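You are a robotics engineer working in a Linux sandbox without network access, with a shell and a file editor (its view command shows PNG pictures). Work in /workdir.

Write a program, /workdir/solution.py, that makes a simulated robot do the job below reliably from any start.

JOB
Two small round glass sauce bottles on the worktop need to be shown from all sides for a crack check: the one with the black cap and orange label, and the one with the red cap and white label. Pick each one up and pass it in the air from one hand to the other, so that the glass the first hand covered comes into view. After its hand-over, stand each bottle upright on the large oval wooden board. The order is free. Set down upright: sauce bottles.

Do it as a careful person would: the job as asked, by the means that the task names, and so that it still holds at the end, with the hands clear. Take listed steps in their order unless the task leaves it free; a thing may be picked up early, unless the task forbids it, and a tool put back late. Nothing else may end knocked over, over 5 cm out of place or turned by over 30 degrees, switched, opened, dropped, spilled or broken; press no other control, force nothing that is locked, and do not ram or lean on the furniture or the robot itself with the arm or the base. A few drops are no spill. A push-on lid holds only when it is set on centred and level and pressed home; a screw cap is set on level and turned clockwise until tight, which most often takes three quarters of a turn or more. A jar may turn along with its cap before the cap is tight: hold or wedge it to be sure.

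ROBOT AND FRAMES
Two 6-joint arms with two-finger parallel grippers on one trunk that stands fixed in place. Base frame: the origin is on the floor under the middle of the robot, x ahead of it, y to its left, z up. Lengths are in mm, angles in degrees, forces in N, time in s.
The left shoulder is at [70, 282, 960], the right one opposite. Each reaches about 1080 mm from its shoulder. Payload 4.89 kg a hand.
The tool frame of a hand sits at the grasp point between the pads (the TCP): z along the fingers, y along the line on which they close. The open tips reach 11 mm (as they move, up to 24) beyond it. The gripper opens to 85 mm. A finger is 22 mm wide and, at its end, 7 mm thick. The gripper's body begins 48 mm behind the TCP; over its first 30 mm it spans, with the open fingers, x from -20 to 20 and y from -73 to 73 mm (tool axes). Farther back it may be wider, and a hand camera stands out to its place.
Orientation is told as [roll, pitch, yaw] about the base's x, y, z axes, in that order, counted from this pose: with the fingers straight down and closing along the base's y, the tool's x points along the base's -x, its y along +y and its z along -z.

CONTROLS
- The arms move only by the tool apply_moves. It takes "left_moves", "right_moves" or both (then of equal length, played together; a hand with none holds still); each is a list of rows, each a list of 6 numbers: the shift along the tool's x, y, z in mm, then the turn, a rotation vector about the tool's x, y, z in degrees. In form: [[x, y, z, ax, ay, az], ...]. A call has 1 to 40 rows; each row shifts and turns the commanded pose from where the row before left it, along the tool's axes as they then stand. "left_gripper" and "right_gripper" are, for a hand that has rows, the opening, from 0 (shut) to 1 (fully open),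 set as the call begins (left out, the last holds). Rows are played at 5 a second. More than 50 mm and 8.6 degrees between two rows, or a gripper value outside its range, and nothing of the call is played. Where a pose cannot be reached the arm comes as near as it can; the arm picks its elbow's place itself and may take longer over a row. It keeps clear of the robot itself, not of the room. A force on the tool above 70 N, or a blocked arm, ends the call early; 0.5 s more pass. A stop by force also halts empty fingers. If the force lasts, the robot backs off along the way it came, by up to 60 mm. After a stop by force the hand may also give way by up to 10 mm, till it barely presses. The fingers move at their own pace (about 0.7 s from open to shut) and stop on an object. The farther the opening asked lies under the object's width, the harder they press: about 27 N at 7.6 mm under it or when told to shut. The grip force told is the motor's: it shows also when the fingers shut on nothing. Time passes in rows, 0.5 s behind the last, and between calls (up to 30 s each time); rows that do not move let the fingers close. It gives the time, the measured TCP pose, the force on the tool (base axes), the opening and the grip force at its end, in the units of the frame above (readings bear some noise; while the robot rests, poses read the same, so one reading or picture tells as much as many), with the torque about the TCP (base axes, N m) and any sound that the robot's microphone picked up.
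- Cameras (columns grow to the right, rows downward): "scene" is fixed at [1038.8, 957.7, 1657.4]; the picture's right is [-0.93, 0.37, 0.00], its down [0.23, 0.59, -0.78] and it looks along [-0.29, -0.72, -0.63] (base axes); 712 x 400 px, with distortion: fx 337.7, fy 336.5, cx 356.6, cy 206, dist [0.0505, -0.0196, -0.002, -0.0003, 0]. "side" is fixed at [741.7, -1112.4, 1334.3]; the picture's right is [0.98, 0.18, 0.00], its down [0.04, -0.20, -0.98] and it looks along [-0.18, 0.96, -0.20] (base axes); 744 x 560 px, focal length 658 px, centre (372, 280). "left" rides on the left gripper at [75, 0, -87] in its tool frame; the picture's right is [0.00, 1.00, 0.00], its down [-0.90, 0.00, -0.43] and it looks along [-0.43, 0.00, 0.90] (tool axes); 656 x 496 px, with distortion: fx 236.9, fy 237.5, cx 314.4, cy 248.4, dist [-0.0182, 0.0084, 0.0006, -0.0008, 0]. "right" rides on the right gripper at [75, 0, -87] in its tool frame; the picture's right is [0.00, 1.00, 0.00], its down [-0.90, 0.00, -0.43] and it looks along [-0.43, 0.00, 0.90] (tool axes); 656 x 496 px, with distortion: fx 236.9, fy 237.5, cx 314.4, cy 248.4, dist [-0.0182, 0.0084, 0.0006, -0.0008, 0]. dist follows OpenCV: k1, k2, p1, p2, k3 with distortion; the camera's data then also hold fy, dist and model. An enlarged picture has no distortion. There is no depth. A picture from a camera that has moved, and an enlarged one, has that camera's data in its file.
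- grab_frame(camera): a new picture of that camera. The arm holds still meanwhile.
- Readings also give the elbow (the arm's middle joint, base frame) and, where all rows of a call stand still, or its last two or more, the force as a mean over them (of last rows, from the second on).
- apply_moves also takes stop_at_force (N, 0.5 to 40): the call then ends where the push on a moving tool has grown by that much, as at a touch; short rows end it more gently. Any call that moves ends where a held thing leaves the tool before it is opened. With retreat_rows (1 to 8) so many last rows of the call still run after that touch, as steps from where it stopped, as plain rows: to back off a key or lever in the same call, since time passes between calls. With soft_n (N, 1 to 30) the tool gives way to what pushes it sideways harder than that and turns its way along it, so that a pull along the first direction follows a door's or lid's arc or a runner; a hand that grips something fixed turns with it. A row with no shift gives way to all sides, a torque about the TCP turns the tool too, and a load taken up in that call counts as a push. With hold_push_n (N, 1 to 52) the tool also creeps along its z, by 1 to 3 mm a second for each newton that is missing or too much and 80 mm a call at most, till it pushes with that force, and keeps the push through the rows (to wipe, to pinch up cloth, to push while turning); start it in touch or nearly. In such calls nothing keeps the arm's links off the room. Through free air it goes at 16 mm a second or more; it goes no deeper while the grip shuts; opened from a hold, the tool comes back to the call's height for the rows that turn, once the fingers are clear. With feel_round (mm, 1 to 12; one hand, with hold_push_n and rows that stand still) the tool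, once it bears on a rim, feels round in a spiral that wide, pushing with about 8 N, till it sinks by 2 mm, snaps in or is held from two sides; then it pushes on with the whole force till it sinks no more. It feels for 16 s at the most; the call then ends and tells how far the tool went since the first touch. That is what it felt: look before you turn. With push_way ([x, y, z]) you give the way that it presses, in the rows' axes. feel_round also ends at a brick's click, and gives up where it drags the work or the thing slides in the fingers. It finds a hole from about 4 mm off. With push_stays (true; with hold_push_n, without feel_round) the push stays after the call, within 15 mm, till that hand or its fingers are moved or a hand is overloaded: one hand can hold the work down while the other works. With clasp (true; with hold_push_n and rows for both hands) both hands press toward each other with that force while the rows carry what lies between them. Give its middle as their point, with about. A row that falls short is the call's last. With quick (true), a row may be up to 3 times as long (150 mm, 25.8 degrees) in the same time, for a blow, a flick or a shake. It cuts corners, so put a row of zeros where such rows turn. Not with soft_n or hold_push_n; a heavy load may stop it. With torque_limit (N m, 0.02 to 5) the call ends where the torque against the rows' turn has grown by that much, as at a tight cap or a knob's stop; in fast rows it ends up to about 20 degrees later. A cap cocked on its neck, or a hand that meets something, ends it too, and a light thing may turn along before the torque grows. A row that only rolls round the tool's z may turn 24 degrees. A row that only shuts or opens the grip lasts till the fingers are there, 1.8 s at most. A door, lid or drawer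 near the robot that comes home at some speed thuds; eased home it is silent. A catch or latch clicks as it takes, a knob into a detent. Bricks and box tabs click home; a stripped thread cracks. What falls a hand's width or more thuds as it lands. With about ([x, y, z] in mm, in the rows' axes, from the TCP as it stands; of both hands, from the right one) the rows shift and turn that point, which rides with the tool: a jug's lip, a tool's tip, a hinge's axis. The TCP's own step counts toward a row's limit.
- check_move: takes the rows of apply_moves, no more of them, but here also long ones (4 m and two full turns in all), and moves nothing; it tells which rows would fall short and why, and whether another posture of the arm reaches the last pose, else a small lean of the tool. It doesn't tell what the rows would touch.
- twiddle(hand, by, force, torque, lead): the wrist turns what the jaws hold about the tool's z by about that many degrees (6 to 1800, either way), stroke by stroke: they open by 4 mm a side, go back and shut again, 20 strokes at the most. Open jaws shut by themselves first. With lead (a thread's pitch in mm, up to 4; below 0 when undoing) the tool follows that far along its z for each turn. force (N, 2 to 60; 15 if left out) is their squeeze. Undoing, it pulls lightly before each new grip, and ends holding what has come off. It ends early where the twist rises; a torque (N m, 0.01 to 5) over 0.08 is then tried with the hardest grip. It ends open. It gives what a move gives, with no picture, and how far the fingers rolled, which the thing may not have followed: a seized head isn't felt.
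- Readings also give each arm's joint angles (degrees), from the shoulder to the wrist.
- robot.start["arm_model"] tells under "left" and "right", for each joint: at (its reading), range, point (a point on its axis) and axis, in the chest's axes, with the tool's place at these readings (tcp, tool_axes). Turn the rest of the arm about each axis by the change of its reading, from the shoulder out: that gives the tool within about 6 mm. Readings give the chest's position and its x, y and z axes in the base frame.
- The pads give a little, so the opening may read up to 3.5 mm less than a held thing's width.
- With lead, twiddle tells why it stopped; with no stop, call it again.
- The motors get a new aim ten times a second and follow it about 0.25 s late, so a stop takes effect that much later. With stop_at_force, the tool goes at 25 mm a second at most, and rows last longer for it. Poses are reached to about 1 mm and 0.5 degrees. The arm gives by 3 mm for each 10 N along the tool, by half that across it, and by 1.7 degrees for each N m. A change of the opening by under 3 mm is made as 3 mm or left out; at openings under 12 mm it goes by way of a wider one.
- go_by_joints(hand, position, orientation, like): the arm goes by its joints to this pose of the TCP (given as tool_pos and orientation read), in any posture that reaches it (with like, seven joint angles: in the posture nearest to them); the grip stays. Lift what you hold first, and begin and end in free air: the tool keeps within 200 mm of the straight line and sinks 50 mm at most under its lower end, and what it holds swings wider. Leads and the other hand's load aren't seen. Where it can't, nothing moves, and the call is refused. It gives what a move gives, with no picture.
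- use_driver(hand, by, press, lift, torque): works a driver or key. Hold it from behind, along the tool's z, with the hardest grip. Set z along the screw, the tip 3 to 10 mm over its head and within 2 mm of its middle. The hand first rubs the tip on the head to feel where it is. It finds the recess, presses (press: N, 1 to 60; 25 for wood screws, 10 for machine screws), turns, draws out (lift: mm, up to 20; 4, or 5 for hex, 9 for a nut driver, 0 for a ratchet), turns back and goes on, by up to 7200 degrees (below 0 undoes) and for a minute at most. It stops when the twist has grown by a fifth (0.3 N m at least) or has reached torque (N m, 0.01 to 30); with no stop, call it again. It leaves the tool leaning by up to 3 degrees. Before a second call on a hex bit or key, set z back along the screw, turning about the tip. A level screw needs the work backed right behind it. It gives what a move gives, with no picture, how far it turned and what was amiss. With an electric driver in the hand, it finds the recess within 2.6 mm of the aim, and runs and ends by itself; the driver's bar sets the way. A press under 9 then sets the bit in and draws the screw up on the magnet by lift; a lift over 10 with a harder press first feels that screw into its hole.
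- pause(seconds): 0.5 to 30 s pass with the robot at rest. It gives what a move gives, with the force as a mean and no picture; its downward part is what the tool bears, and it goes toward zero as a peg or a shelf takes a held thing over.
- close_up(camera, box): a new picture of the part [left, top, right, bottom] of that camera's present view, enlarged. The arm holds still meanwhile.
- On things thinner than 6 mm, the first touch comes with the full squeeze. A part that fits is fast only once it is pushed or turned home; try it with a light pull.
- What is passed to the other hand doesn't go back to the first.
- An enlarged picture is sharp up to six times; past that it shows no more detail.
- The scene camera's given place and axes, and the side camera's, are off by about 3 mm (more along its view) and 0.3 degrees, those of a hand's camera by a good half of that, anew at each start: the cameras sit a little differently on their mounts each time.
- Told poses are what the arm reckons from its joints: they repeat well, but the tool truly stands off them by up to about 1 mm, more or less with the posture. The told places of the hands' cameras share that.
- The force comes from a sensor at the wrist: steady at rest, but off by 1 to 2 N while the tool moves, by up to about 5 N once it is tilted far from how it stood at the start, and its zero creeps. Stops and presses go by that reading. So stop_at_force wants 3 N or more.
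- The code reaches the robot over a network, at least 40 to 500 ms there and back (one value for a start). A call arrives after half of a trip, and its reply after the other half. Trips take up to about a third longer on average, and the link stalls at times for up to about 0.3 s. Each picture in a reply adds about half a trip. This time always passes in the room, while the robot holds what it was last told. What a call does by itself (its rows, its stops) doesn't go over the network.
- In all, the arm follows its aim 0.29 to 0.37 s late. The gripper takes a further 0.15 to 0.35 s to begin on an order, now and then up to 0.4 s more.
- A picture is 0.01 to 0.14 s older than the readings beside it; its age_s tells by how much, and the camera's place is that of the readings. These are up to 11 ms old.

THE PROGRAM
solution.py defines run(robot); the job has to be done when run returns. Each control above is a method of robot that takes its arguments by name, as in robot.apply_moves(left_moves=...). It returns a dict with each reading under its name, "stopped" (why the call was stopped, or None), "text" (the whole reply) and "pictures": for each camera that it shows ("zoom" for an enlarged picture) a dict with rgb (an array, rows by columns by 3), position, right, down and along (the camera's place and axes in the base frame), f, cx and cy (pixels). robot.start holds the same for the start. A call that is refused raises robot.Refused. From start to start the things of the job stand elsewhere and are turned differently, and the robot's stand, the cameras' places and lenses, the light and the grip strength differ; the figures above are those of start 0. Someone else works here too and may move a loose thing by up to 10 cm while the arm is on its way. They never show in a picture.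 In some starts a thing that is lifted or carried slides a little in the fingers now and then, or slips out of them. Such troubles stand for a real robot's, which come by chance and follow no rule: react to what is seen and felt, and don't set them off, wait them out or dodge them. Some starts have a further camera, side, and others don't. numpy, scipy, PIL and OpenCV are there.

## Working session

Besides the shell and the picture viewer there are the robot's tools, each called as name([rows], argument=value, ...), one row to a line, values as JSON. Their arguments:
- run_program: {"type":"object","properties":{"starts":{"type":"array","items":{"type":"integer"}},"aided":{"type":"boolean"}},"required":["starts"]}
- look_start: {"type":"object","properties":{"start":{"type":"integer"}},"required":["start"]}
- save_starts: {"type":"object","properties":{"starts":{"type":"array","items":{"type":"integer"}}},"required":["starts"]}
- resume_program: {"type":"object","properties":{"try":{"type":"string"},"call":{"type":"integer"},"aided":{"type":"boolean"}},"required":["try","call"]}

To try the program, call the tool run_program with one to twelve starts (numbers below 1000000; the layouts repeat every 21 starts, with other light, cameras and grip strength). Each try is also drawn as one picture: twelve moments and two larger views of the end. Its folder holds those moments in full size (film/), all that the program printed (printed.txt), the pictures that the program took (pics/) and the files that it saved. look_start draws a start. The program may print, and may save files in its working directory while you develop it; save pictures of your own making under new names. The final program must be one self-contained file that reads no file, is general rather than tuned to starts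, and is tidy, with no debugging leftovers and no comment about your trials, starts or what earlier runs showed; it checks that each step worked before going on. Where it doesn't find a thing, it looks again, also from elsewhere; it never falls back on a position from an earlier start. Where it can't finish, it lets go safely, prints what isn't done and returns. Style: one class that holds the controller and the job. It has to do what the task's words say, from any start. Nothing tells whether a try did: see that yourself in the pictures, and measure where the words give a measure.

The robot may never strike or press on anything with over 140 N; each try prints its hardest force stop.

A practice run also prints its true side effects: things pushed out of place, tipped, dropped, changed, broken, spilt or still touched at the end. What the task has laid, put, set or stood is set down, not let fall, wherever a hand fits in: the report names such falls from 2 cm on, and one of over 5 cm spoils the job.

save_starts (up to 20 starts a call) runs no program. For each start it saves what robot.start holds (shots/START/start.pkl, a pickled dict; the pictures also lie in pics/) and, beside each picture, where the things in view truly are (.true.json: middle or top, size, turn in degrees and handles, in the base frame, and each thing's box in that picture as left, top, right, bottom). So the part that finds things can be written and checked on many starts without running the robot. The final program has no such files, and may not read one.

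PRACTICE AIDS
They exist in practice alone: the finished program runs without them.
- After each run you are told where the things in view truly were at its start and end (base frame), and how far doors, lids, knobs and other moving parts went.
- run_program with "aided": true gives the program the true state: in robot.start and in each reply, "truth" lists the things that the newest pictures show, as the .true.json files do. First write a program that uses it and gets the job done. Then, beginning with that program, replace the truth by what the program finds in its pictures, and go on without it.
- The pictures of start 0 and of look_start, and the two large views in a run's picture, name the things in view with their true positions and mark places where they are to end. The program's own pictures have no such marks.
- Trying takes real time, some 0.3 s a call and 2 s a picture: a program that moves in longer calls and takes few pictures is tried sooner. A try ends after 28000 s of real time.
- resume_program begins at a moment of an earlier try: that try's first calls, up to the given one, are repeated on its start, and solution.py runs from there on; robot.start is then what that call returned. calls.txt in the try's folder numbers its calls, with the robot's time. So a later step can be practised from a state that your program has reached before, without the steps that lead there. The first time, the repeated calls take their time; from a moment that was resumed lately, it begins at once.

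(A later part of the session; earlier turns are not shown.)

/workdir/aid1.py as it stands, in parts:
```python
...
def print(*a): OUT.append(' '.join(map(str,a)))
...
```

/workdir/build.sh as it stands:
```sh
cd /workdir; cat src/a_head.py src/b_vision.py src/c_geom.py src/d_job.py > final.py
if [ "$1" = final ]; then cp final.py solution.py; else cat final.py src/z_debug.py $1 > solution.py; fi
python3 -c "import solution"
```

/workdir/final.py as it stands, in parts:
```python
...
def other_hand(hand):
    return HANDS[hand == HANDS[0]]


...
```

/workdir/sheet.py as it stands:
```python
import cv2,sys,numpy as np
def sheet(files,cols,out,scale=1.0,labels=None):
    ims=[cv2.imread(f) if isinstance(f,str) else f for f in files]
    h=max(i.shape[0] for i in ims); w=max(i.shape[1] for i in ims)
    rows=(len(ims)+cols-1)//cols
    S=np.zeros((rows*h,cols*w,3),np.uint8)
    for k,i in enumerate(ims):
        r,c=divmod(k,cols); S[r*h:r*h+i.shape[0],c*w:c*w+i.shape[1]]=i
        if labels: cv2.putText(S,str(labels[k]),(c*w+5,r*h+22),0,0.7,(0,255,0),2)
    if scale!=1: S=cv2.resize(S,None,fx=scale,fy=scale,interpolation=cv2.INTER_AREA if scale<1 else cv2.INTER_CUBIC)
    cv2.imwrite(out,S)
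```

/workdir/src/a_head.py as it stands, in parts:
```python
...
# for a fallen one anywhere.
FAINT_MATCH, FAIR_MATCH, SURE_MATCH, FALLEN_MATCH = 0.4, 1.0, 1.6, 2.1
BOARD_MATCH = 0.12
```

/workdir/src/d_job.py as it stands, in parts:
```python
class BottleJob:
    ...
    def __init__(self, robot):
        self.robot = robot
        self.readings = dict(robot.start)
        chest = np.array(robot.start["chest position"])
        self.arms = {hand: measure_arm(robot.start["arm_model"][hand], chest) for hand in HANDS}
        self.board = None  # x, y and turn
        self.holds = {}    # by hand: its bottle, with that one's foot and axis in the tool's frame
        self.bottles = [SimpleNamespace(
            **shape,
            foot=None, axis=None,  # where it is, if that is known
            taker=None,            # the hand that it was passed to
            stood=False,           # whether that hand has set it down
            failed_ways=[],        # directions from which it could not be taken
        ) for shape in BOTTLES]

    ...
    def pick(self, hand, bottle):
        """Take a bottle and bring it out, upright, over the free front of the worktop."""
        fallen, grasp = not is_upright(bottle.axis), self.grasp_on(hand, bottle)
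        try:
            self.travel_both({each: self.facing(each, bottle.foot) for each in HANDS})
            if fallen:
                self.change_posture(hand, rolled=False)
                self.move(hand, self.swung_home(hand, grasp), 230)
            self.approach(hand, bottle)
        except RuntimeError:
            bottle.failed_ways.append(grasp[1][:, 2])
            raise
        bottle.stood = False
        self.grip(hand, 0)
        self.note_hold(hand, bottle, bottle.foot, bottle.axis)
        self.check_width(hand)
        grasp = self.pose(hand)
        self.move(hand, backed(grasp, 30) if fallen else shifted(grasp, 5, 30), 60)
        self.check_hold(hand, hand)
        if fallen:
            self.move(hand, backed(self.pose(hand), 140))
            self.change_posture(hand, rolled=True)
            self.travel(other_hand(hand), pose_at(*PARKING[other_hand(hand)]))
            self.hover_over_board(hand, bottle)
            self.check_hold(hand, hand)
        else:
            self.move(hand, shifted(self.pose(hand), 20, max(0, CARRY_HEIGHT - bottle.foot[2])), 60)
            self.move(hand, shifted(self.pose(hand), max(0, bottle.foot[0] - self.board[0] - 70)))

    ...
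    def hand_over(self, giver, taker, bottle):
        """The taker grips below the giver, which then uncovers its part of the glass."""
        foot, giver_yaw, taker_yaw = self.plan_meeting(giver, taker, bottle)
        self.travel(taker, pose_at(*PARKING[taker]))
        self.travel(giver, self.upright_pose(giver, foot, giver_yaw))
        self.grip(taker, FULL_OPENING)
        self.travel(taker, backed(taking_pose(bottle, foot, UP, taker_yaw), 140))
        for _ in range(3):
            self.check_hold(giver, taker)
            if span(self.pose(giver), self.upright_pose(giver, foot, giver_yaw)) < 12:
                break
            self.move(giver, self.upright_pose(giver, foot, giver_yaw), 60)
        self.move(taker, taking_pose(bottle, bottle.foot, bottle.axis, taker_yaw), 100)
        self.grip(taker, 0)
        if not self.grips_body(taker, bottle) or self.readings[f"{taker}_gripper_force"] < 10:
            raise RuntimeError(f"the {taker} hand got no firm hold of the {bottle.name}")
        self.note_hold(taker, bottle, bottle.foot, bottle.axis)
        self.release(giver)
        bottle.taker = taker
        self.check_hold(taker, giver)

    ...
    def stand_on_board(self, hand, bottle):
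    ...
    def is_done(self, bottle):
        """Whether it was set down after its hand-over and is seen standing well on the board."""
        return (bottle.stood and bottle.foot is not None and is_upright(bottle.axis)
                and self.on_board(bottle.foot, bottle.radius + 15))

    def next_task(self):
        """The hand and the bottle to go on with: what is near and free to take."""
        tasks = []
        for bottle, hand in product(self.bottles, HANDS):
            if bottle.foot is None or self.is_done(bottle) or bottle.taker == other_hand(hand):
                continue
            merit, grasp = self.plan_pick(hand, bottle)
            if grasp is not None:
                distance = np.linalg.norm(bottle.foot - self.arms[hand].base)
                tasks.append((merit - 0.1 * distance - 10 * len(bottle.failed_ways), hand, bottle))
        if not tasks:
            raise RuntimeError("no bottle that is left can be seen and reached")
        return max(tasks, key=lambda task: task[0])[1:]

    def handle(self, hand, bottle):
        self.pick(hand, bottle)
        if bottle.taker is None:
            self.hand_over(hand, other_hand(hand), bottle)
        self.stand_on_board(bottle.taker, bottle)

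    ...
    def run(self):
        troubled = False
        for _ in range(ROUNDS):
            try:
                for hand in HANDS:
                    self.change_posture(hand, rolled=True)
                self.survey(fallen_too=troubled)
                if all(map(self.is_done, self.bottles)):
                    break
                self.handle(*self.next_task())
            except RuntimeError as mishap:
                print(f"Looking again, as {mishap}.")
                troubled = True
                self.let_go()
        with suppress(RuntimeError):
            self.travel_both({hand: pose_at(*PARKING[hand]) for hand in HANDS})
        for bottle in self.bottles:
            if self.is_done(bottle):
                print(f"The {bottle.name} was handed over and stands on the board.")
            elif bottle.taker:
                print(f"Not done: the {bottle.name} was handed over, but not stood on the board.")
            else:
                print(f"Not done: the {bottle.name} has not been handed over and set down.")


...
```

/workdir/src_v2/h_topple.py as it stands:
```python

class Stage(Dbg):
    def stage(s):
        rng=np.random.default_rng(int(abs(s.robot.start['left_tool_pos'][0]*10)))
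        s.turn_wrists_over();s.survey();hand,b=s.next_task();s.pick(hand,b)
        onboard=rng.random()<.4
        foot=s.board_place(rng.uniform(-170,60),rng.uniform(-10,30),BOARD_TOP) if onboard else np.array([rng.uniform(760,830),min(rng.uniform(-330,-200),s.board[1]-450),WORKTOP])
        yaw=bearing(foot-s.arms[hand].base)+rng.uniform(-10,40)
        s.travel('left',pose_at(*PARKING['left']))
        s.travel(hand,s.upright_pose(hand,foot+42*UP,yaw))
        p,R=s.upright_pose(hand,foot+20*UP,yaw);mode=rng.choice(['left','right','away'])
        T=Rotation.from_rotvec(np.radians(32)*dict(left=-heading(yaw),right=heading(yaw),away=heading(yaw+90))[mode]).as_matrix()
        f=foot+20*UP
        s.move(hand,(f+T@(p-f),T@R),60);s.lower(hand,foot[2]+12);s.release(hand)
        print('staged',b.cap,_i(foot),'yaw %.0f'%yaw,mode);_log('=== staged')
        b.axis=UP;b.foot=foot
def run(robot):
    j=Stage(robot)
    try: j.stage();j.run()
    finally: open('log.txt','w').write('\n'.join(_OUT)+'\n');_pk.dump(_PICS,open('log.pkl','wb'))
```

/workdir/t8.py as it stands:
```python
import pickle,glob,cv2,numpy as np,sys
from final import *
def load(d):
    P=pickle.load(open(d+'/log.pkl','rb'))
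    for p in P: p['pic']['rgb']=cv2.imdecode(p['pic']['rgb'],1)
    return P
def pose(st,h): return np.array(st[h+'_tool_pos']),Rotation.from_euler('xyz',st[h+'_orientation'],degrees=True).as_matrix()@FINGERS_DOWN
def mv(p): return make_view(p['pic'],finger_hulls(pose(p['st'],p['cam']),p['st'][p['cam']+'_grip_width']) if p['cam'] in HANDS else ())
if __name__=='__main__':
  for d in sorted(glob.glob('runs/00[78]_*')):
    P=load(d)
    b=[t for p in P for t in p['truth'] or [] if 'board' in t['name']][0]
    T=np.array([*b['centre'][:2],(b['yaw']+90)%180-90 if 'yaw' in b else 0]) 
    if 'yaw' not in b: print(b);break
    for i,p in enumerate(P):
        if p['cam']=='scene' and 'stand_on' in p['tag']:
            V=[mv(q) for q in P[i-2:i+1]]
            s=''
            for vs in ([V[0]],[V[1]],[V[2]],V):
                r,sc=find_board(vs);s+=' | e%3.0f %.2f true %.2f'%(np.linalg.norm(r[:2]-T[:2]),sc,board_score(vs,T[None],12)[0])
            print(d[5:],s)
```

run_program(starts=[69,90,111,312,313,314,315,316,317,318,319,320], aided=true)

```text
start 69: the program ran to its end; ended at 385 s after 216 calls; force stops 0; side effects: none; picture: runs/027_start69/film.png
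truly, at the start (base frame, mm): brown sauce bottle middle [1067.0, -201.0, 995.0], turned -148.0 degrees; olive wood board middle [800.0, 180.0, 913.0], turned -177.0 degrees; chilli sauce bottle middle [991.0, -201.0, 980.0], turned 85.0 degrees
truly, at the end (base frame, mm): brown sauce bottle middle [850.0, 101.0, 1021.0], turned -157.0 degrees; olive wood board middle [800.0, 180.0, 913.0], turned -177.0 degrees; chilli sauce bottle middle [840.0, 249.0, 1006.0], turned 180.0 degrees
Looking again, as the brown sauce bottle has slid down in the right hand.
Looking again, as the brown sauce bottle has slid down in the left hand.
The chilli sauce bottle was handed over and stands on the board.
The brown sauce bottle was handed over and stands on the board.

start 90: the program ran to its end; ended at 210 s after 141 calls; force stops 0; side effects: none; picture: runs/027_start90/film.png
truly, at the start (base frame, mm): brown sauce bottle middle [1067.0, -201.0, 995.0], turned -148.0 degrees; olive wood board middle [800.0, 180.0, 913.0], turned -177.0 degrees; chilli sauce bottle middle [991.0, -201.0, 980.0], turned 85.0 degrees
truly, at the end (base frame, mm): brown sauce bottle middle [795.0, 86.0, 1021.0], turned -65.0 degrees; olive wood board middle [800.0, 180.0, 913.0], turned -177.0 degrees; chilli sauce bottle middle [850.0, 249.0, 1006.0], turned 179.0 degrees
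The chilli sauce bottle was handed over and stands on the board.
The brown sauce bottle was handed over and stands on the board.

start 111: the program ran to its end; ended at 342 s after 161 calls; force stops 0; side effects: none; picture: runs/027_start111/film.png
truly, at the start (base frame, mm): brown sauce bottle middle [1067.0, -201.0, 995.0], turned -148.0 degrees; olive wood board middle [800.0, 180.0, 913.0], turned -177.0 degrees; chilli sauce bottle middle [991.0, -201.0, 980.0], turned 85.0 degrees
truly, at the end (base frame, mm): brown sauce bottle middle [785.0, 86.0, 1021.0], turned -64.0 degrees; olive wood board middle [800.0, 180.0, 913.0], turned -177.0 degrees; chilli sauce bottle middle [840.0, 251.0, 1006.0], turned -180.0 degrees
The chilli sauce bottle was handed over and stands on the board.
The brown sauce bottle was handed over and stands on the board.

start 312: the program ran to its end; ended at 229 s after 141 calls; force stops 0; side effects: none; picture: runs/027_start312/film.png
truly, at the start (base frame, mm): brown sauce bottle middle [961.0, -167.0, 995.0], turned 103.0 degrees; olive wood board middle [750.0, 180.0, 913.0], turned -177.0 degrees; chilli sauce bottle middle [935.0, -239.0, 980.0], turned 161.0 degrees
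truly, at the end (base frame, mm): brown sauce bottle middle [741.0, 88.0, 1021.0], turned -178.0 degrees; olive wood board middle [750.0, 180.0, 913.0], turned -177.0 degrees; chilli sauce bottle middle [795.0, 249.0, 1006.0], turned -124.0 degrees; dish brush middle [730.0, 720.0, 920.0], turned -90.0 degrees
The chilli sauce bottle was handed over and stands on the board.
The brown sauce bottle was handed over and stands on the board.

start 313: the program ran to its end; ended at 285 s after 194 calls; force stops 0; side effects: none; picture: runs/027_start313/film.png
truly, at the start (base frame, mm): brown sauce bottle middle [915.0, -243.0, 995.0], turned 31.0 degrees; olive wood board middle [682.0, 188.0, 913.0], turned -177.0 degrees; chilli sauce bottle middle [1050.0, -75.0, 980.0], turned -110.0 degrees
truly, at the end (base frame, mm): brown sauce bottle middle [725.0, 258.0, 1021.0], turned 134.0 degrees; olive wood board middle [682.0, 188.0, 913.0], turned -177.0 degrees; chilli sauce bottle middle [670.0, 96.0, 1006.0], turned -35.0 degrees
Looking again, as the brown sauce bottle has slid down in the right hand.
Looking again, as the right hand does not hold the brown sauce bottle by its body.
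The chilli sauce bottle was handed over and stands on the board.
The brown sauce bottle was handed over and stands on the board.

start 314: the program ran to its end; ended at 259 s after 141 calls; force stops 0; side effects: none; picture: runs/027_start314/film.png
truly, at the start (base frame, mm): brown sauce bottle middle [1006.0, -117.0, 995.0], turned 176.0 degrees; olive wood board middle [750.0, 230.0, 913.0], turned -177.0 degrees; chilli sauce bottle middle [885.0, -212.0, 980.0], turned -77.0 degrees; round magnet middle [587.0, -140.0, 715.0], turned -90.0 degrees
truly, at the end (base frame, mm): brown sauce bottle middle [741.0, 136.0, 1021.0], turned -107.0 degrees; olive wood board middle [750.0, 230.0, 913.0], turned -177.0 degrees; chilli sauce bottle middle [794.0, 298.0, 1006.0], turned 20.0 degrees
The chilli sauce bottle was handed over and stands on the board.
The brown sauce bottle was handed over and stands on the board.

start 315: the program ran to its end; ended at 241 s after 141 calls; force stops 0; side effects: none; picture: runs/027_start315/film.png
truly, at the start (base frame, mm): brown sauce bottle middle [865.0, -184.0, 995.0], turned -145.0 degrees; olive wood board middle [750.0, 280.0, 913.0], turned -177.0 degrees; chilli sauce bottle middle [1006.0, -28.0, 980.0], turned -179.0 degrees
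truly, at the end (base frame, mm): brown sauce bottle middle [795.0, 349.0, 1021.0], turned -47.0 degrees; olive wood board middle [750.0, 280.0, 913.0], turned -177.0 degrees; chilli sauce bottle middle [740.0, 186.0, 1006.0], turned -99.0 degrees
The chilli sauce bottle was handed over and stands on the board.
The brown sauce bottle was handed over and stands on the board.

start 316: the program ran to its end; ended at 293 s after 167 calls; force stops 0; side effects: none; picture: runs/027_start316/film.png
truly, at the start (base frame, mm): brown sauce bottle middle [832.0, -121.0, 995.0], turned -125.0 degrees; olive wood board middle [704.0, 261.0, 913.0], turned 2.0 degrees; chilli sauce bottle middle [1024.0, -73.0, 980.0], turned -92.0 degrees
truly, at the end (base frame, mm): brown sauce bottle middle [758.0, 331.0, 1021.0], turned -37.0 degrees; olive wood board middle [704.0, 261.0, 913.0], turned 2.0 degrees; chilli sauce bottle middle [696.0, 172.0, 1006.0], turned -14.0 degrees
Looking again, as the brown sauce bottle has slid down in the right hand.
The chilli sauce bottle was handed over and stands on the board.
The brown sauce bottle was handed over and stands on the board.

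start 317: the program ran to its end; ended at 230 s after 141 calls; force stops 0; side effects: none; picture: runs/027_start317/film.png
truly, at the start (base frame, mm): brown sauce bottle middle [940.0, -211.0, 995.0], turned -165.0 degrees; olive wood board middle [767.0, 184.0, 913.0], turned -179.0 degrees; chilli sauce bottle middle [1026.0, -128.0, 980.0], turned 52.0 degrees
truly, at the end (base frame, mm): brown sauce bottle middle [817.0, 252.0, 1021.0], turned -65.0 degrees; olive wood board middle [767.0, 184.0, 913.0], turned -179.0 degrees; chilli sauce bottle middle [752.0, 92.0, 1006.0], turned 129.0 degrees
The chilli sauce bottle was handed over and stands on the board.
The brown sauce bottle was handed over and stands on the board.

start 318: the program ran to its end; ended at 289 s after 165 calls; force stops 0; side effects: none; picture: runs/027_start318/film.png
truly, at the start (base frame, mm): brown sauce bottle middle [942.0, -104.0, 995.0], turned -164.0 degrees; olive wood board middle [695.0, 233.0, 913.0], turned -6.0 degrees; chilli sauce bottle middle [1056.0, -66.0, 980.0], turned -170.0 degrees
truly, at the end (base frame, mm): brown sauce bottle middle [754.0, 304.0, 1021.0], turned -70.0 degrees; olive wood board middle [695.0, 233.0, 913.0], turned -6.0 degrees; chilli sauce bottle middle [674.0, 152.0, 1006.0], turned -94.0 degrees
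Looking again, as the chilli sauce bottle has slid down in the right hand.
The chilli sauce bottle was handed over and stands on the board.
The brown sauce bottle was handed over and stands on the board.

start 319: the program ran to its end; ended at 202 s after 141 calls; force stops 0; side effects: none; picture: runs/027_start319/film.png
truly, at the start (base frame, mm): brown sauce bottle middle [966.0, -395.0, 995.0], turned 140.0 degrees; olive wood board middle [748.0, -18.0, 913.0], turned -2.0 degrees; chilli sauce bottle middle [1018.0, -151.0, 980.0], turned 97.0 degrees
truly, at the end (base frame, mm): brown sauce bottle middle [799.0, 61.0, 1021.0], turned -127.0 degrees; olive wood board middle [748.0, -18.0, 913.0], turned -2.0 degrees; chilli sauce bottle middle [738.0, -100.0, 1006.0], turned 164.0 degrees
The chilli sauce bottle was handed over and stands on the board.
The brown sauce bottle was handed over and stands on the board.

start 320: the program ran to its end; ended at 208 s after 141 calls; force stops 0; side effects: none; picture: runs/027_start320/film.png
truly, at the start (base frame, mm): brown sauce bottle middle [899.0, -374.0, 995.0], turned 42.0 degrees; olive wood board middle [744.0, 141.0, 913.0], turned -1.0 degrees; chilli sauce bottle middle [972.0, -198.0, 980.0], turned 62.0 degrees
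truly, at the end (base frame, mm): brown sauce bottle middle [803.0, 212.0, 1021.0], turned 144.0 degrees; olive wood board middle [744.0, 141.0, 913.0], turned -1.0 degrees; chilli sauce bottle middle [734.0, 55.0, 1006.0], turned 139.0 degrees; dish brush middle [730.0, 720.0, 920.0], turned -90.0 degrees
The chilli sauce bottle was handed over and stands on the board.
The brown sauce bottle was handed over and stands on the board.
```

```bash
cd /workdir && python3 an.py runs/027_*; echo; for s in 69 313; do grep -B9 -A5 '^!!!' runs/027_start$s/log.txt | sed 's/ol\[[^ ]*//;s/ch\[[^ ]*//' | cut -c1-170; echo =======; done
```

```text
027_start313 slide 66 pick R br 91->121 ; the brown sauce bottle has slid down in the right hand ; slide 93 pick R br 90->150 ; the right hand does not hold the brown sauce bottle by its body
027_start316 slide 66 pick R br 90->117 ; the brown sauce bottle has slid down in the right hand
027_start318 slide 109 pick R ch 78->105 ; the chilli sauce bottle has slid down in the right hand
027_start69 slide 129 pick R br 91->118 ; the brown sauce bottle has slid down in the right hand ; slide 161 pick L br 91->122 ; the brown sauce bottle has slid down in the left hand
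approach/pick 30 e11@320 z-5..4 s2.20@111 med2.8 lean0
board 40 e15@312 z0..0 s0.23@313 med0.3 lean0
check_hold/hand_over 49 e9@111 z-10..5 s1.38@90 med2.4 lean1
check_hold/pick 30 e13@90 z-9..4 s1.58@69 med2.6 lean0
check_hold/stand_on_board 24 e8@313 z-3..3 s1.75@90 med2.6 lean2
discover/survey 26 e9@319 z-3..4 s0.59@111 med2.0 lean0
false discover/survey 58 max 0.82@316
false find_again/approach 32 max 1.47@314
false find_again/confirm 46 max 1.36@318
find_again/approach 73 e10@318 z-4..4 s1.65@111 med3.1 lean0
find_again/confirm 84 e9@319 z-4..3 s1.47@111 med3.2 lean0

129 225.6 pick: br[1064,-203,903]t0   | R[1059,-204,1021] w45.3 f43 F[-0,-3,-3] | L[605,84,1200] w85.2 f0 F[-0,1,-0] 
    fit black check_hold/pick [1071,-205,905] lean [0,-0] 2.25
131 229.0 pick: br[1045,-207,967]t0   | R[1039,-208,1085] w45.3 f44 F[-0,-3,-3] | L[605,84,1200] w85.2 f0 F[-0,1,-1] 
132 233.3 pick: br[876,-243,966]t0   | R[870,-244,1084] w45.3 f43 F[-1,-3,-3] | L[605,84,1200] w85.2 f0 F[-0,1,-1] 
133 236.6 travel/hand_over: br[876,-243,966]t0   | R[870,-244,1084] w45.3 f44 F[-1,-3,-3] | L[570,380,1200] w85.2 f0 F[-0,0,-1] 
134 241.5 travel/hand_over: br[823,6,965]t0   | R[820,2,1083] w45.3 f43 F[1,-4,-2] | L[571,380,1200] w85.2 f0 F[-0,1,-1] 
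135 242.6 grip/hand_over: br[823,6,965]t0   | R[820,2,1083] w45.3 f44 F[1,-4,-2] | L[571,380,1200] w85.2 f0 F[-0,0,-1] 
136 246.1 travel/hand_over: br[823,6,965]t0   | R[820,2,1083] w45.3 f44 F[1,-4,-3] | L[758,118,1060] w85.2 f0 F[-1,2,-0] 
    fit black check_hold/hand_over [824,1,960] lean [0,0] 1.94
!!! RuntimeError: the brown sauce bottle has slid down in the right hand
138 249.3 let_go/let_go: br[823,7,965]t0   | R[820,2,1083] w45.3 f43 F[1,-4,-2] | L[701,214,1106] w85.2 f0 F[-0,1,-1] 
139 252.6 lower/let_go/let_go: br[824,6,926]t0   | R[821,2,1044] w45.3 f43 F[1,-4,-1] | L[701,214,1106] w85.2 f0 F[-1,2,-0] ['stopped in row 12 (right hand): the force on
140 254.0 lower/let_go/let_go: br[823,6,926]t0   | R[820,2,1044] w45.3 f43 F[2,-4,-3] | L[701,214,1106] w85.2 f0 F[-1,1,-0] ['stopped in row 3 (right hand): the force on 
141 256.0 grip/release/let_go/let_go: br[823,6,926]t0   | R[820,2,1044] w85.2 f0 F[3,-4,0] | L[701,214,1106] w85.2 f0 F[-1,1,-0] 
142 258.6 release/let_go/let_go: br[823,6,926]t0   | R[761,-102,1061] w85.2 f0 F[2,-4,0] | L[701,214,1106] w85.2 f0 F[-1,1,-0] 
--
    fit black find_bottle/search/find_again/approach [833,10,923] lean [0,0] 2.02
155 279.4 travel/approach/pick: br[823,6,926]t0   | R[532,-156,1200] w85.2 f0 F[1,-2,0] | L[767,36,1025] w72.3 f0 F[-1,2,-1] 
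    fit black find_bottle/search/find_again/approach [825,5,923] lean [0,0] 2.50
    fit black find_bottle/search/find_again/approach [895,44,928] lean [0,0] 0.06
158 284.5 approach/pick: br[823,6,926]t0   | R[532,-156,1200] w85.2 f0 F[1,-2,0] | L[822,6,1017] w72.3 f0 F[-1,2,-2] 
    fit black approach/pick [830,0,924] lean [0,0] 2.56
160 287.4 grip/pick: br[823,6,926]t0   | R[532,-156,1200] w85.2 f0 F[1,-2,0] | L[822,6,1017] w45.6 f44 F[-1,1,-1] 
161 290.2 pick: br[818,8,926]t0   | R[532,-156,1200] w85.2 f0 F[1,-2,1] | L[817,8,1048] w45.3 f44 F[-1,-0,1] 
    fit black check_hold/pick [826,1,917] lean [-0,0] 1.58
!!! RuntimeError: the brown sauce bottle has slid down in the left hand
163 292.1 lower/let_go/let_go: br[818,8,926]t0   | R[532,-156,1200] w85.2 f0 F[1,-2,0] | L[817,8,1048] w45.3 f44 F[-0,0,0] ['stopped in row 3 (left hand): the force on th
164 294.5 grip/release/let_go/let_go: br[818,8,926]t0   | R[532,-156,1200] w85.2 f0 F[0,-2,-0] | L[817,8,1048] w85.2 f0 F[-1,1,-2] 
165 297.1 release/let_go/let_go: br[818,8,926]t0   | R[532,-156,1200] w85.2 f0 F[0,-2,0] | L[712,65,1064] w85.2 f0 F[-0,1,-1] 
166 300.3 travel/travel_both/confirm: br[818,8,926]t0   | R[532,-156,1200] w85.2 f0 F[1,-2,1] | L[558,311,1200] w85.2 f0 F[0,1,-1] 
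167 302.4 travel/travel_both/confirm: br[818,8,926]t0   | R[546,-3,1200] w85.2 f0 F[1,-3,0] | L[558,311,1200] w85.2 f0 F[0,1,-1] 
=======
    fit black find_bottle/search/find_again/approach [1029,-159,897] lean [0,0] 0.60
60 76.8 travel/approach/pick: br[915,-243,900]t0   | R[853,-253,1000] w72.3 f0 F[1,0,2] | L[567,30,1200] w85.1 f0 F[0,2,0] 
    fit black find_bottle/search/find_again/approach [915,-241,899] lean [0,0] 2.45
    fit black find_bottle/search/find_again/approach [998,-233,901] lean [0,0] 0.48
63 81.3 approach/pick: br[915,-243,900]t0   | R[912,-241,991] w72.3 f0 F[1,1,2] | L[567,30,1200] w85.1 f0 F[-0,2,1] 
    fit black approach/pick [922,-239,900] lean [0,0] 2.95
65 83.7 grip/pick: br[915,-241,900]t0   | R[912,-241,991] w45.1 f42 F[1,0,4] | L[567,30,1200] w85.1 f0 F[0,2,1] 
66 86.0 pick: br[910,-241,900]t1   | R[907,-242,1021] w45.1 f44 F[1,1,2] | L[567,30,1200] w85.1 f0 F[0,2,1] 
    fit black check_hold/pick [918,-237,896] lean [-0,0] 2.12
!!! RuntimeError: the brown sauce bottle has slid down in the right hand
68 87.6 lower/let_go/let_go: br[910,-241,900]t1   | R[907,-242,1021] w45.1 f43 F[1,1,2] | L[567,30,1200] w85.1 f0 F[0,2,1] ['stopped in row 3 (right hand): the force on t
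69 89.7 grip/release/let_go/let_go: br[909,-239,900]t0   | R[907,-242,1020] w85.1 f0 F[1,1,2] | L[567,30,1200] w85.1 f0 F[-0,2,1] 
70 92.0 release/let_go/let_go: br[909,-239,900]t0   | R[791,-267,1037] w85.1 f0 F[1,1,2] | L[567,30,1200] w85.1 f0 F[-0,2,1] 
71 93.9 travel/travel_both/confirm: br[909,-239,900]t0   | R[791,-267,1038] w85.1 f0 F[1,1,2] | L[633,134,1200] w85.1 f0 F[0,2,0] 
72 96.3 travel/travel_both/confirm: br[909,-239,900]t0   | R[664,-207,1200] w85.1 f0 F[0,0,1] | L[633,134,1200] w85.1 f0 F[0,2,0] 
--
85 110.1 travel/approach/pick: br[909,-239,900]t0   | R[849,-250,1001] w72.0 f0 F[0,1,2] | L[565,27,1201] w85.1 f0 F[0,2,0] 
    fit black find_bottle/search/find_again/approach [910,-237,899] lean [0,0] 2.39
    fit black find_bottle/search/find_again/approach [986,-226,899] lean [0,0] 0.34
88 114.6 approach/pick: br[909,-239,900]t0   | R[908,-238,990] w72.0 f0 F[0,1,2] | L[565,27,1201] w85.1 f0 F[0,2,1] 
    fit black approach/pick [917,-235,901] lean [0,0] 3.06
90 117.0 grip/pick: br[909,-237,900]t1   | R[908,-238,990] w44.8 f43 F[1,-0,2] | L[565,27,1201] w85.1 f0 F[0,2,0] 
91 119.4 pick: br[905,-238,929]t1   | R[904,-239,1019] w44.8 f43 F[0,1,-2] | L[565,27,1201] w85.1 f0 F[0,2,1] 
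    fit black check_hold/pick [913,-234,930] lean [-0,0] 2.82
93 122.3 pick: br[890,-243,908]t1   | R[885,-243,1058] w38.4 f41 F[1,1,-2] | L[565,27,1201] w85.1 f0 F[-0,2,0] 
!!! RuntimeError: the right hand does not hold the brown sauce bottle by its body
94 124.2 lower/let_go/let_go: br[891,-243,900]t1   | R[885,-243,1051] w38.4 f42 F[1,0,-1] | L[565,27,1201] w85.1 f0 F[-0,2,1] ['stopped in row 7 (right hand): the force o
95 125.6 lower/let_go/let_go: br[890,-243,900]t1   | R[884,-243,1051] w38.4 f41 F[0,1,-1] | L[565,27,1201] w85.1 f0 F[0,2,1] ['stopped in row 4 (right hand): the force on
96 127.3 grip/release/let_go/let_go: br[891,-245,900]t0   | R[884,-242,1050] w85.1 f0 F[1,0,2] | L[565,27,1201] w85.1 f0 F[0,2,1] 
97 129.6 release/let_go/let_go: br[891,-245,900]t0   | R[768,-268,1068] w85.1 f0 F[1,1,2] | L[565,27,1201] w85.1 f0 F[-0,2,1] 
98 131.3 travel/travel_both/confirm: br[891,-245,900]t0   | R[768,-267,1068] w85.1 f0 F[1,1,1] | L[633,134,1200] w85.1 f0 F[0,2,0] 
=======
```

```bash
cd /workdir && grep -h "check_hold\|approach/pick \[" runs/02[3467]_*/log.txt | awk '{print $NF}' | sort -n | head -12 | tr '\n' ' '; grep -B2 -A1 "1.38$" runs/027_start90/log.txt | cut -c1-200; grep -B2 -A1 " 1.47$" runs/027_start111/log.txt | cut -c1-200;  python3 - <<'E'
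import os;os.chdir('/workdir')
import sys;sys.path.insert(0,'.')
from t8 import *
from sheet import sheet
Q=[p for d in ('runs/027_start90','runs/027_start111') for p in load(d) if 'see_in_hand' in p['tag']][6:]
Q=Q[:4]+Q[-4:]
sheet([p['pic']['rgb'][:,:,::-1].copy() for p in Q],4,'my/c1.png',0.55,[str(p['n'])+p['cam'] for p in Q])
E
```

```text
1.38 1.58 1.64 1.67 1.70 1.74 1.75 1.78 1.80 1.83 1.83 1.85 74 97.5 grip/hand_over: br[1067,-201,900]t0 ol[800,180,900]t0 ch[823,-2,974]t0 | R[824,1,1052] w49.3 f34 F[1,0,-4] | L[571,379,1200] w85.1 f0 F[-0,-2,-1] 
75 100.8 travel/hand_over: br[1067,-201,900]t0 ol[800,180,900]t0 ch[823,-2,974]t0 | R[824,1,1052] w49.3 f35 F[2,-0,-4] | L[760,116,1052] w85.1 f0 F[-3,-1,-1] 
    fit red check_hold/hand_over [829,-3,975] lean [-0,-0] 1.38
77 104.2 hand_over: br[1067,-201,900]t0 ol[800,180,900]t0 ch[823,-2,974]t0 | R[824,1,1052] w49.3 f34 F[1,-0,-4] | L[825,3,1007] w85.1 f0 F[-2,-1,-2] 
63 129.9 travel/travel_both/confirm: br[1067,-201,900]t0 ol[800,180,900]t0 ch[991,-201,900]t0 | R[686,-284,1200] w85.1 f0 F[3,5,-1] | L[500,190,1200] w85.1 f0 F[-1,-1,1] 
64 132.4 travel/travel_both/confirm: br[1067,-201,900]t0 ol[800,180,900]t0 ch[991,-201,900]t0 | R[686,-284,1200] w85.1 f0 F[2,5,-1] | L[605,84,1200] w85.1 f0 F[-2,-1,1] 
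    fit black find_bottle/search/find_again/confirm [1066,-200,896] lean [0,0] 1.47
    fit black find_bottle/search/find_again/confirm [1060,-197,897] lean [0,0] 1.13
```

View /workdir/my/c1.png

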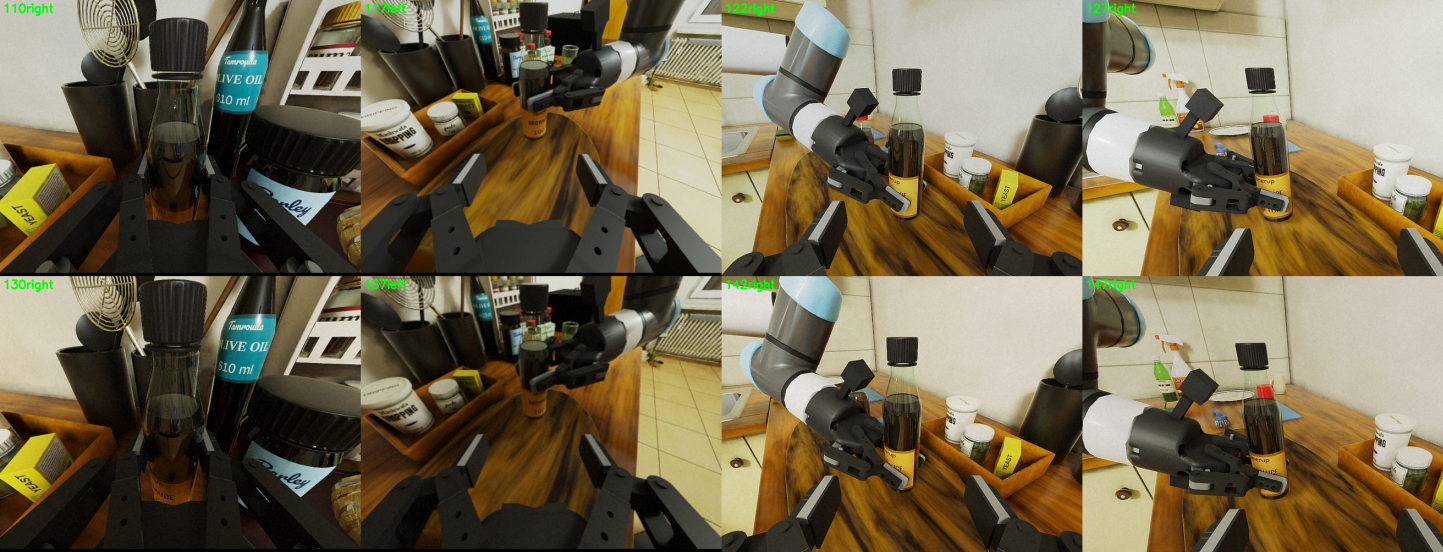

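```bash
cd /workdir && python3 - <<'E'
def sub(p,pairs):
    s=open(p).read()
    for a,b in pairs:
        assert s.count(a)==1,(p,a,s.count(a))
        s=s.replace(a,b)
    open(p,'w').write(s)
sub('src/d_job.py',[
('''            taker=None,            # the hand that it was passed to
            stood=False,           # whether that hand has set it down
''','''            keeper=None,           # the hand that had it last
            passed=False,          # whether it was handed over to that hand
            stood=False,           # whether that hand has then set it down
'''),
("        bottle.stood = False\n","        bottle.keeper, bottle.stood = hand, False\n"),
("        bottle.taker = taker\n","        bottle.keeper, bottle.passed = taker, True\n"),
('''        """The hand and the bottle to go on with: what is near and free to take."""
''','''        """The hand and the bottle to go on with: near, free to take, and best the hand's own."""
'''),
('''            if bottle.foot is None or self.is_done(bottle) or bottle.taker == other_hand(hand):
                continue
''','''            foreign = bottle.keeper == other_hand(hand)
            if bottle.foot is None or self.is_done(bottle) or (foreign and bottle.passed):
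                continue
'''),
('''                tasks.append((merit - 0.1 * distance - 10 * len(bottle.failed_ways), hand, bottle))
''','''                cost = 0.1 * distance + 10 * len(bottle.failed_ways) + 100 * foreign
                tasks.append((merit - cost, hand, bottle))
'''),
("        if bottle.taker is None:\n","        if not bottle.passed:\n"),
("self.stand_on_board(bottle.taker, bottle)","self.stand_on_board(bottle.keeper, bottle)"),
("elif bottle.taker:","elif bottle.passed:"),
])
sub('src/a_head.py',[("0.4, 1.0, 1.6, 2.1","0.4, 0.8, 1.6, 2.1")])
E
grep -n "\.taker" src/d_job.py; sh build.sh src/h_topple.py; awk 'length>100{print FILENAME":"FNR": "length": "$0}' src/[a-d]_*.py
```

```text
(no output)
```

run_program(starts=[4,5,7,9,13,16], aided=true)

```text
start 4: the program ran to its end; ended at 450 s after 270 calls; force stops 0; side effects: none; picture: runs/028_start4/film.png
truly, at the start (base frame, mm): brown sauce bottle middle [966.0, -395.0, 995.0], turned 140.0 degrees; olive wood board middle [748.0, -18.0, 913.0], turned -2.0 degrees; chilli sauce bottle middle [1018.0, -151.0, 980.0], turned 97.0 degrees
truly, at the end (base frame, mm): brown sauce bottle middle [795.0, 58.0, 1021.0], turned 119.0 degrees; olive wood board middle [748.0, -18.0, 913.0], turned -2.0 degrees; chilli sauce bottle middle [731.0, -100.0, 1006.0], turned 159.0 degrees
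staged black [756,-163,926] yaw 55 right
Looking again, as the chilli sauce bottle has slid down in the right hand.
The chilli sauce bottle was handed over and stands on the board.
The brown sauce bottle was handed over and stands on the board.

start 5: the program ran to its end; ended at 464 s after 258 calls; force stops 0; side effects: none; picture: runs/028_start5/film.png
truly, at the start (base frame, mm): brown sauce bottle middle [899.0, -374.0, 995.0], turned 42.0 degrees; olive wood board middle [744.0, 141.0, 913.0], turned -1.0 degrees; chilli sauce bottle middle [972.0, -198.0, 980.0], turned 62.0 degrees
truly, at the end (base frame, mm): brown sauce bottle middle [728.0, 55.0, 1021.0], turned 40.0 degrees; olive wood board middle [744.0, 141.0, 913.0], turned -1.0 degrees; chilli sauce bottle middle [797.0, 208.0, 1006.0], turned 153.0 degrees; dish brush middle [730.0, 720.0, 920.0], turned -90.0 degrees
staged black [827,-312,900] yaw 10 right
Looking again, as no bottle that is left can be seen and reached.
The chilli sauce bottle was handed over and stands on the board.
The brown sauce bottle was handed over and stands on the board.

start 7: the program ran to its end; ended at 549 s after 348 calls; force stops 0; side effects: none; picture: runs/028_start7/film.png
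truly, at the start (base frame, mm): brown sauce bottle middle [934.0, -226.0, 995.0], turned 140.0 degrees; olive wood board middle [750.0, 180.0, 913.0], turned -177.0 degrees; chilli sauce bottle middle [1017.0, -142.0, 980.0], turned -72.0 degrees
truly, at the end (base frame, mm): brown sauce bottle middle [740.0, 91.0, 1021.0], turned -112.0 degrees; olive wood board middle [750.0, 180.0, 913.0], turned -177.0 degrees; chilli sauce bottle middle [792.0, 253.0, 1006.0], turned 29.0 degrees; dish brush middle [730.0, 720.0, 920.0], turned -90.0 degrees
staged black [802,-275,900] yaw 25 away
Looking again, as the chilli sauce bottle has slid down in the right hand.
Looking again, as the right hand did not arrive: stopped in row 9 (right hand): the force on the tool changed by as much as was asked; the commanded pose now lies on the row's line, as far along as the tool got.
Looking again, as the chilli sauce bottle has slid down in the right hand.
The chilli sauce bottle was handed over and stands on the board.
The brown sauce bottle was handed over and stands on the board.

start 9: the program ran to its end; ended at 457 s after 258 calls; force stops 0; side effects: none; picture: runs/028_start9/film.png
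truly, at the start (base frame, mm): brown sauce bottle middle [903.0, -176.0, 995.0], turned -79.0 degrees; olive wood board middle [750.0, 230.0, 913.0], turned -177.0 degrees; chilli sauce bottle middle [971.0, -88.0, 980.0], turned -144.0 degrees
truly, at the end (base frame, mm): brown sauce bottle middle [744.0, 139.0, 1021.0], turned -32.0 degrees; olive wood board middle [750.0, 230.0, 913.0], turned -177.0 degrees; chilli sauce bottle middle [792.0, 301.0, 1006.0], turned -53.0 degrees
staged black [812,-313,900] yaw 19 right
Looking again, as no bottle that is left can be seen and reached.
The chilli sauce bottle was handed over and stands on the board.
The brown sauce bottle was handed over and stands on the board.

start 13: the program crashed; ended at 91 s after 70 calls; force stops 0; side effects: brown sauce bottle is still touched; picture: runs/028_start13/film.png
truly, at the start (base frame, mm): brown sauce bottle middle [882.0, -114.0, 995.0], turned -77.0 degrees; olive wood board middle [750.0, 280.0, 913.0], turned -177.0 degrees; chilli sauce bottle middle [961.0, -97.0, 980.0], turned -91.0 degrees
truly, at the end (base frame, mm): brown sauce bottle middle [823.0, -136.0, 1063.0], turned -77.0 degrees; olive wood board middle [750.0, 280.0, 913.0], turned -177.0 degrees; chilli sauce bottle middle [961.0, -97.0, 980.0], turned -91.0 degrees; malt drink jar middle [1055.0, -205.0, 984.0], turned -105.0 degrees; yeast box middle [1005.0, 78.0, 942.0], turned -150.0 degrees; sweetener bottle middle [1092.0, -275.0, 969.0], turned -110.0 degrees; ribbed sugar glass middle [1035.0, -335.0, 936.0], turned 180.0 degrees; olive oil bottle middle [1158.0, -170.0, 1055.0], turned -110.0 degrees; condiment tray middle [1050.0, -335.0, 906.0],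 turned 180.0 degrees; pesto jar middle [995.0, 150.0, 944.0], turned -120.0 degrees; utensil crock middle [1165.0, -55.0, 985.0], turned 180.0 degrees; wooden turner middle [1181.0, -125.0, 1095.0], turned -86.0 degrees; wooden tray middle [1005.0, 160.0, 927.0], turned 180.0 degrees; skimmer middle [1161.0, -10.0, 1053.0], turned -101.0 degrees; serving spoon middle [1173.0, 39.0, 1050.0], turned -94.0 degrees; baking soda box middle [1025.0, -455.0, 941.0], turned -110.0 degrees
Traceback (most recent call last):
  File "solution.py", line 1102, in run
    try: j.stage();j.run()
         ~~~~~~~^^
  File "solution.py", line 1093, in stage
    s.travel(hand,s.upright_pose(hand,foot+42*UP,yaw))
    ~~~~~~~~^^^^^^^^^^^^^^^^^^^^^^^^^^^^^^^^^^^^^^^^^^
  File "solution.py", line 560, in travel
    raise RuntimeError(f"the {hand} hand has no clear way")
RuntimeError: the right hand has no clear way

start 16: the program ran to its end; ended at 403 s after 264 calls; force stops 0; side effects: none; picture: runs/028_start16/film.png
truly, at the start (base frame, mm): brown sauce bottle middle [986.0, -171.0, 995.0], turned -43.0 degrees; olive wood board middle [707.0, 228.0, 913.0], turned -179.0 degrees; chilli sauce bottle middle [909.0, -308.0, 980.0], turned 74.0 degrees
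truly, at the end (base frame, mm): brown sauce bottle middle [753.0, 295.0, 1021.0], turned 52.0 degrees; olive wood board middle [707.0, 228.0, 913.0], turned -179.0 degrees; chilli sauce bottle middle [697.0, 136.0, 1006.0], turned -3.0 degrees; dish brush middle [730.0, 720.0, 920.0], turned -90.0 degrees
staged red [770,-229,900] yaw 52 left
Looking again, as no bottle that is left can be seen and reached.
The chilli sauce bottle was handed over and stands on the board.
The brown sauce bottle was handed over and stands on the board.
```

```bash
cd /workdir && sh build.sh final && grep -B12 -A4 'did not arrive' runs/028_start7/log.txt | sed 's/ol\[[^ ]*//;s/find_bottle.search.//' | cut -c1-200; echo; tail -3 runs/028_start13/log.txt | cut -c1-200; python3 - <<'E'
import pickle,numpy as np,os
os.chdir('/workdir')
s=pickle.load(open('shots/13/start.pkl','rb'))
rng=np.random.default_rng(int(abs(s['left_tool_pos'][0]*10)))
ob=rng.random()<.4;print(ob,[rng.uniform(-170,60),rng.uniform(-10,30)] if ob else [rng.uniform(760,830),rng.uniform(-330,-200)],rng.uniform(-10,40))
E
```

```text
153 227.2 change_posture/pick: br[905,-227,923]t90  ch[1012,-140,900]t0 | R[600,-420,1230] w84.8 f0 F[0,0,0] | L[538,-6,1201] w85.2 f0 F[0,4,2] 
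154 233.9 pick: br[905,-227,923]t90  ch[1012,-140,900]t0 | R[600,-420,1230] w84.8 f0 F[-0,1,0] | L[538,-6,1201] w85.2 f0 F[0,4,2] 
155 235.3 grip/approach/pick: br[905,-227,923]t90  ch[1012,-140,900]t0 | R[600,-420,1230] w72.0 f0 F[-0,1,0] | L[538,-6,1201] w85.2 f0 F[0,4,2] 
156 239.1 travel/approach/pick: br[905,-227,923]t90  ch[1012,-140,900]t0 | R[865,-173,1111] w72.0 f0 F[-0,0,-0] | L[538,-6,1201] w85.2 f0 F[1,4,2] 
    fit red find_again/approach [1011,-139,901] lean [0,0] 3.02
    fit red find_again/approach [1045,-152,896] lean [0,0] 0.57
    fit black find_again/approach [818,-263,924] lean [52,24] 3.24
    fit black find_again/approach [818,-262,924] lean [53,23] 3.26
161 243.6 travel/approach/pick: br[905,-227,923]t90  ch[1012,-140,900]t0 | R[888,-207,984] w72.0 f0 F[0,1,-0] | L[538,-6,1200] w85.2 f0 F[1,4,2] 
    fit black find_again/approach [819,-265,922] lean [52,24] 2.79
    fit black find_again/approach [992,-185,911] lean [-52,-24] 2.29
164 249.0 approach/pick: br[905,-227,923]t90  ch[1012,-140,900]t0 | R[901,-226,930] w72.0 f0 F[1,-0,2] | L[538,-6,1200] w85.2 f0 F[0,4,2] ['stopped in row 9 (right hand): the force on the tool changed
!!! RuntimeError: the right hand did not arrive: stopped in row 9 (right hand): the force on the tool changed by as much as was asked; the commanded pose now lies on the row's line, as far along as th
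165 251.4 let_go/let_go: br[905,-227,923]t90  ch[1012,-140,900]t0 | R[876,-189,1041] w72.0 f0 F[0,0,-0] | L[538,-6,1200] w85.2 f0 F[0,4,2] 
166 255.1 travel/change_posture: br[905,-227,923]t90  ch[1012,-140,900]t0 | R[600,-420,1229] w72.0 f0 F[1,0,-0] | L[538,-6,1200] w85.2 f0 F[1,4,2] 
167 263.1 change_posture: br[905,-227,923]t90  ch[1012,-140,900]t0 | R[600,-420,1229] w72.0 f0 F[0,-0,0] | L[538,-6,1200] w85.2 f0 F[0,4,2] 
168 269.7 change_posture: br[905,-227,923]t90  ch[1012,-140,900]t0 | R[600,-420,1230] w72.0 f0 F[0,0,0] | L[538,-6,1200] w85.2 f0 F[0,4,2] 

68 86.3 pick/stage: br[859,-123,968]t0 ol[750,280,900]t0 ch[961,-97,900]t0 | R[857,-124,1059] w45.1 f35 F[0,-1,-8] | L[598,72,1199] w85.2 f0 F[2,0,-1] 
69 87.6 pick/stage: br[822,-137,968]t0 ol[750,280,900]t0 ch[961,-97,900]t0 | R[821,-137,1058] w45.1 f36 F[0,-1,-7] | L[598,72,1199] w85.2 f0 F[2,0,-1] 
70 90.6 travel/stage: br[823,-136,968]t0 ol[750,280,900]t0 ch[961,-97,900]t0 | R[821,-137,1059] w45.1 f36 F[-0,-1,-8] | L[570,380,1201] w85.2 f0 F[2,-0,-2] 
True [1.8995550163459711, -3.2063377904960655] 28.574118495482388
```

```bash
cd /workdir && sh build.sh final && wc -l solution.py && python3 -c "import ast;ast.parse(open('solution.py').read())" && grep -n "truth\|debug\|open(" solution.py | head
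```

```text
1050 solution.py
```

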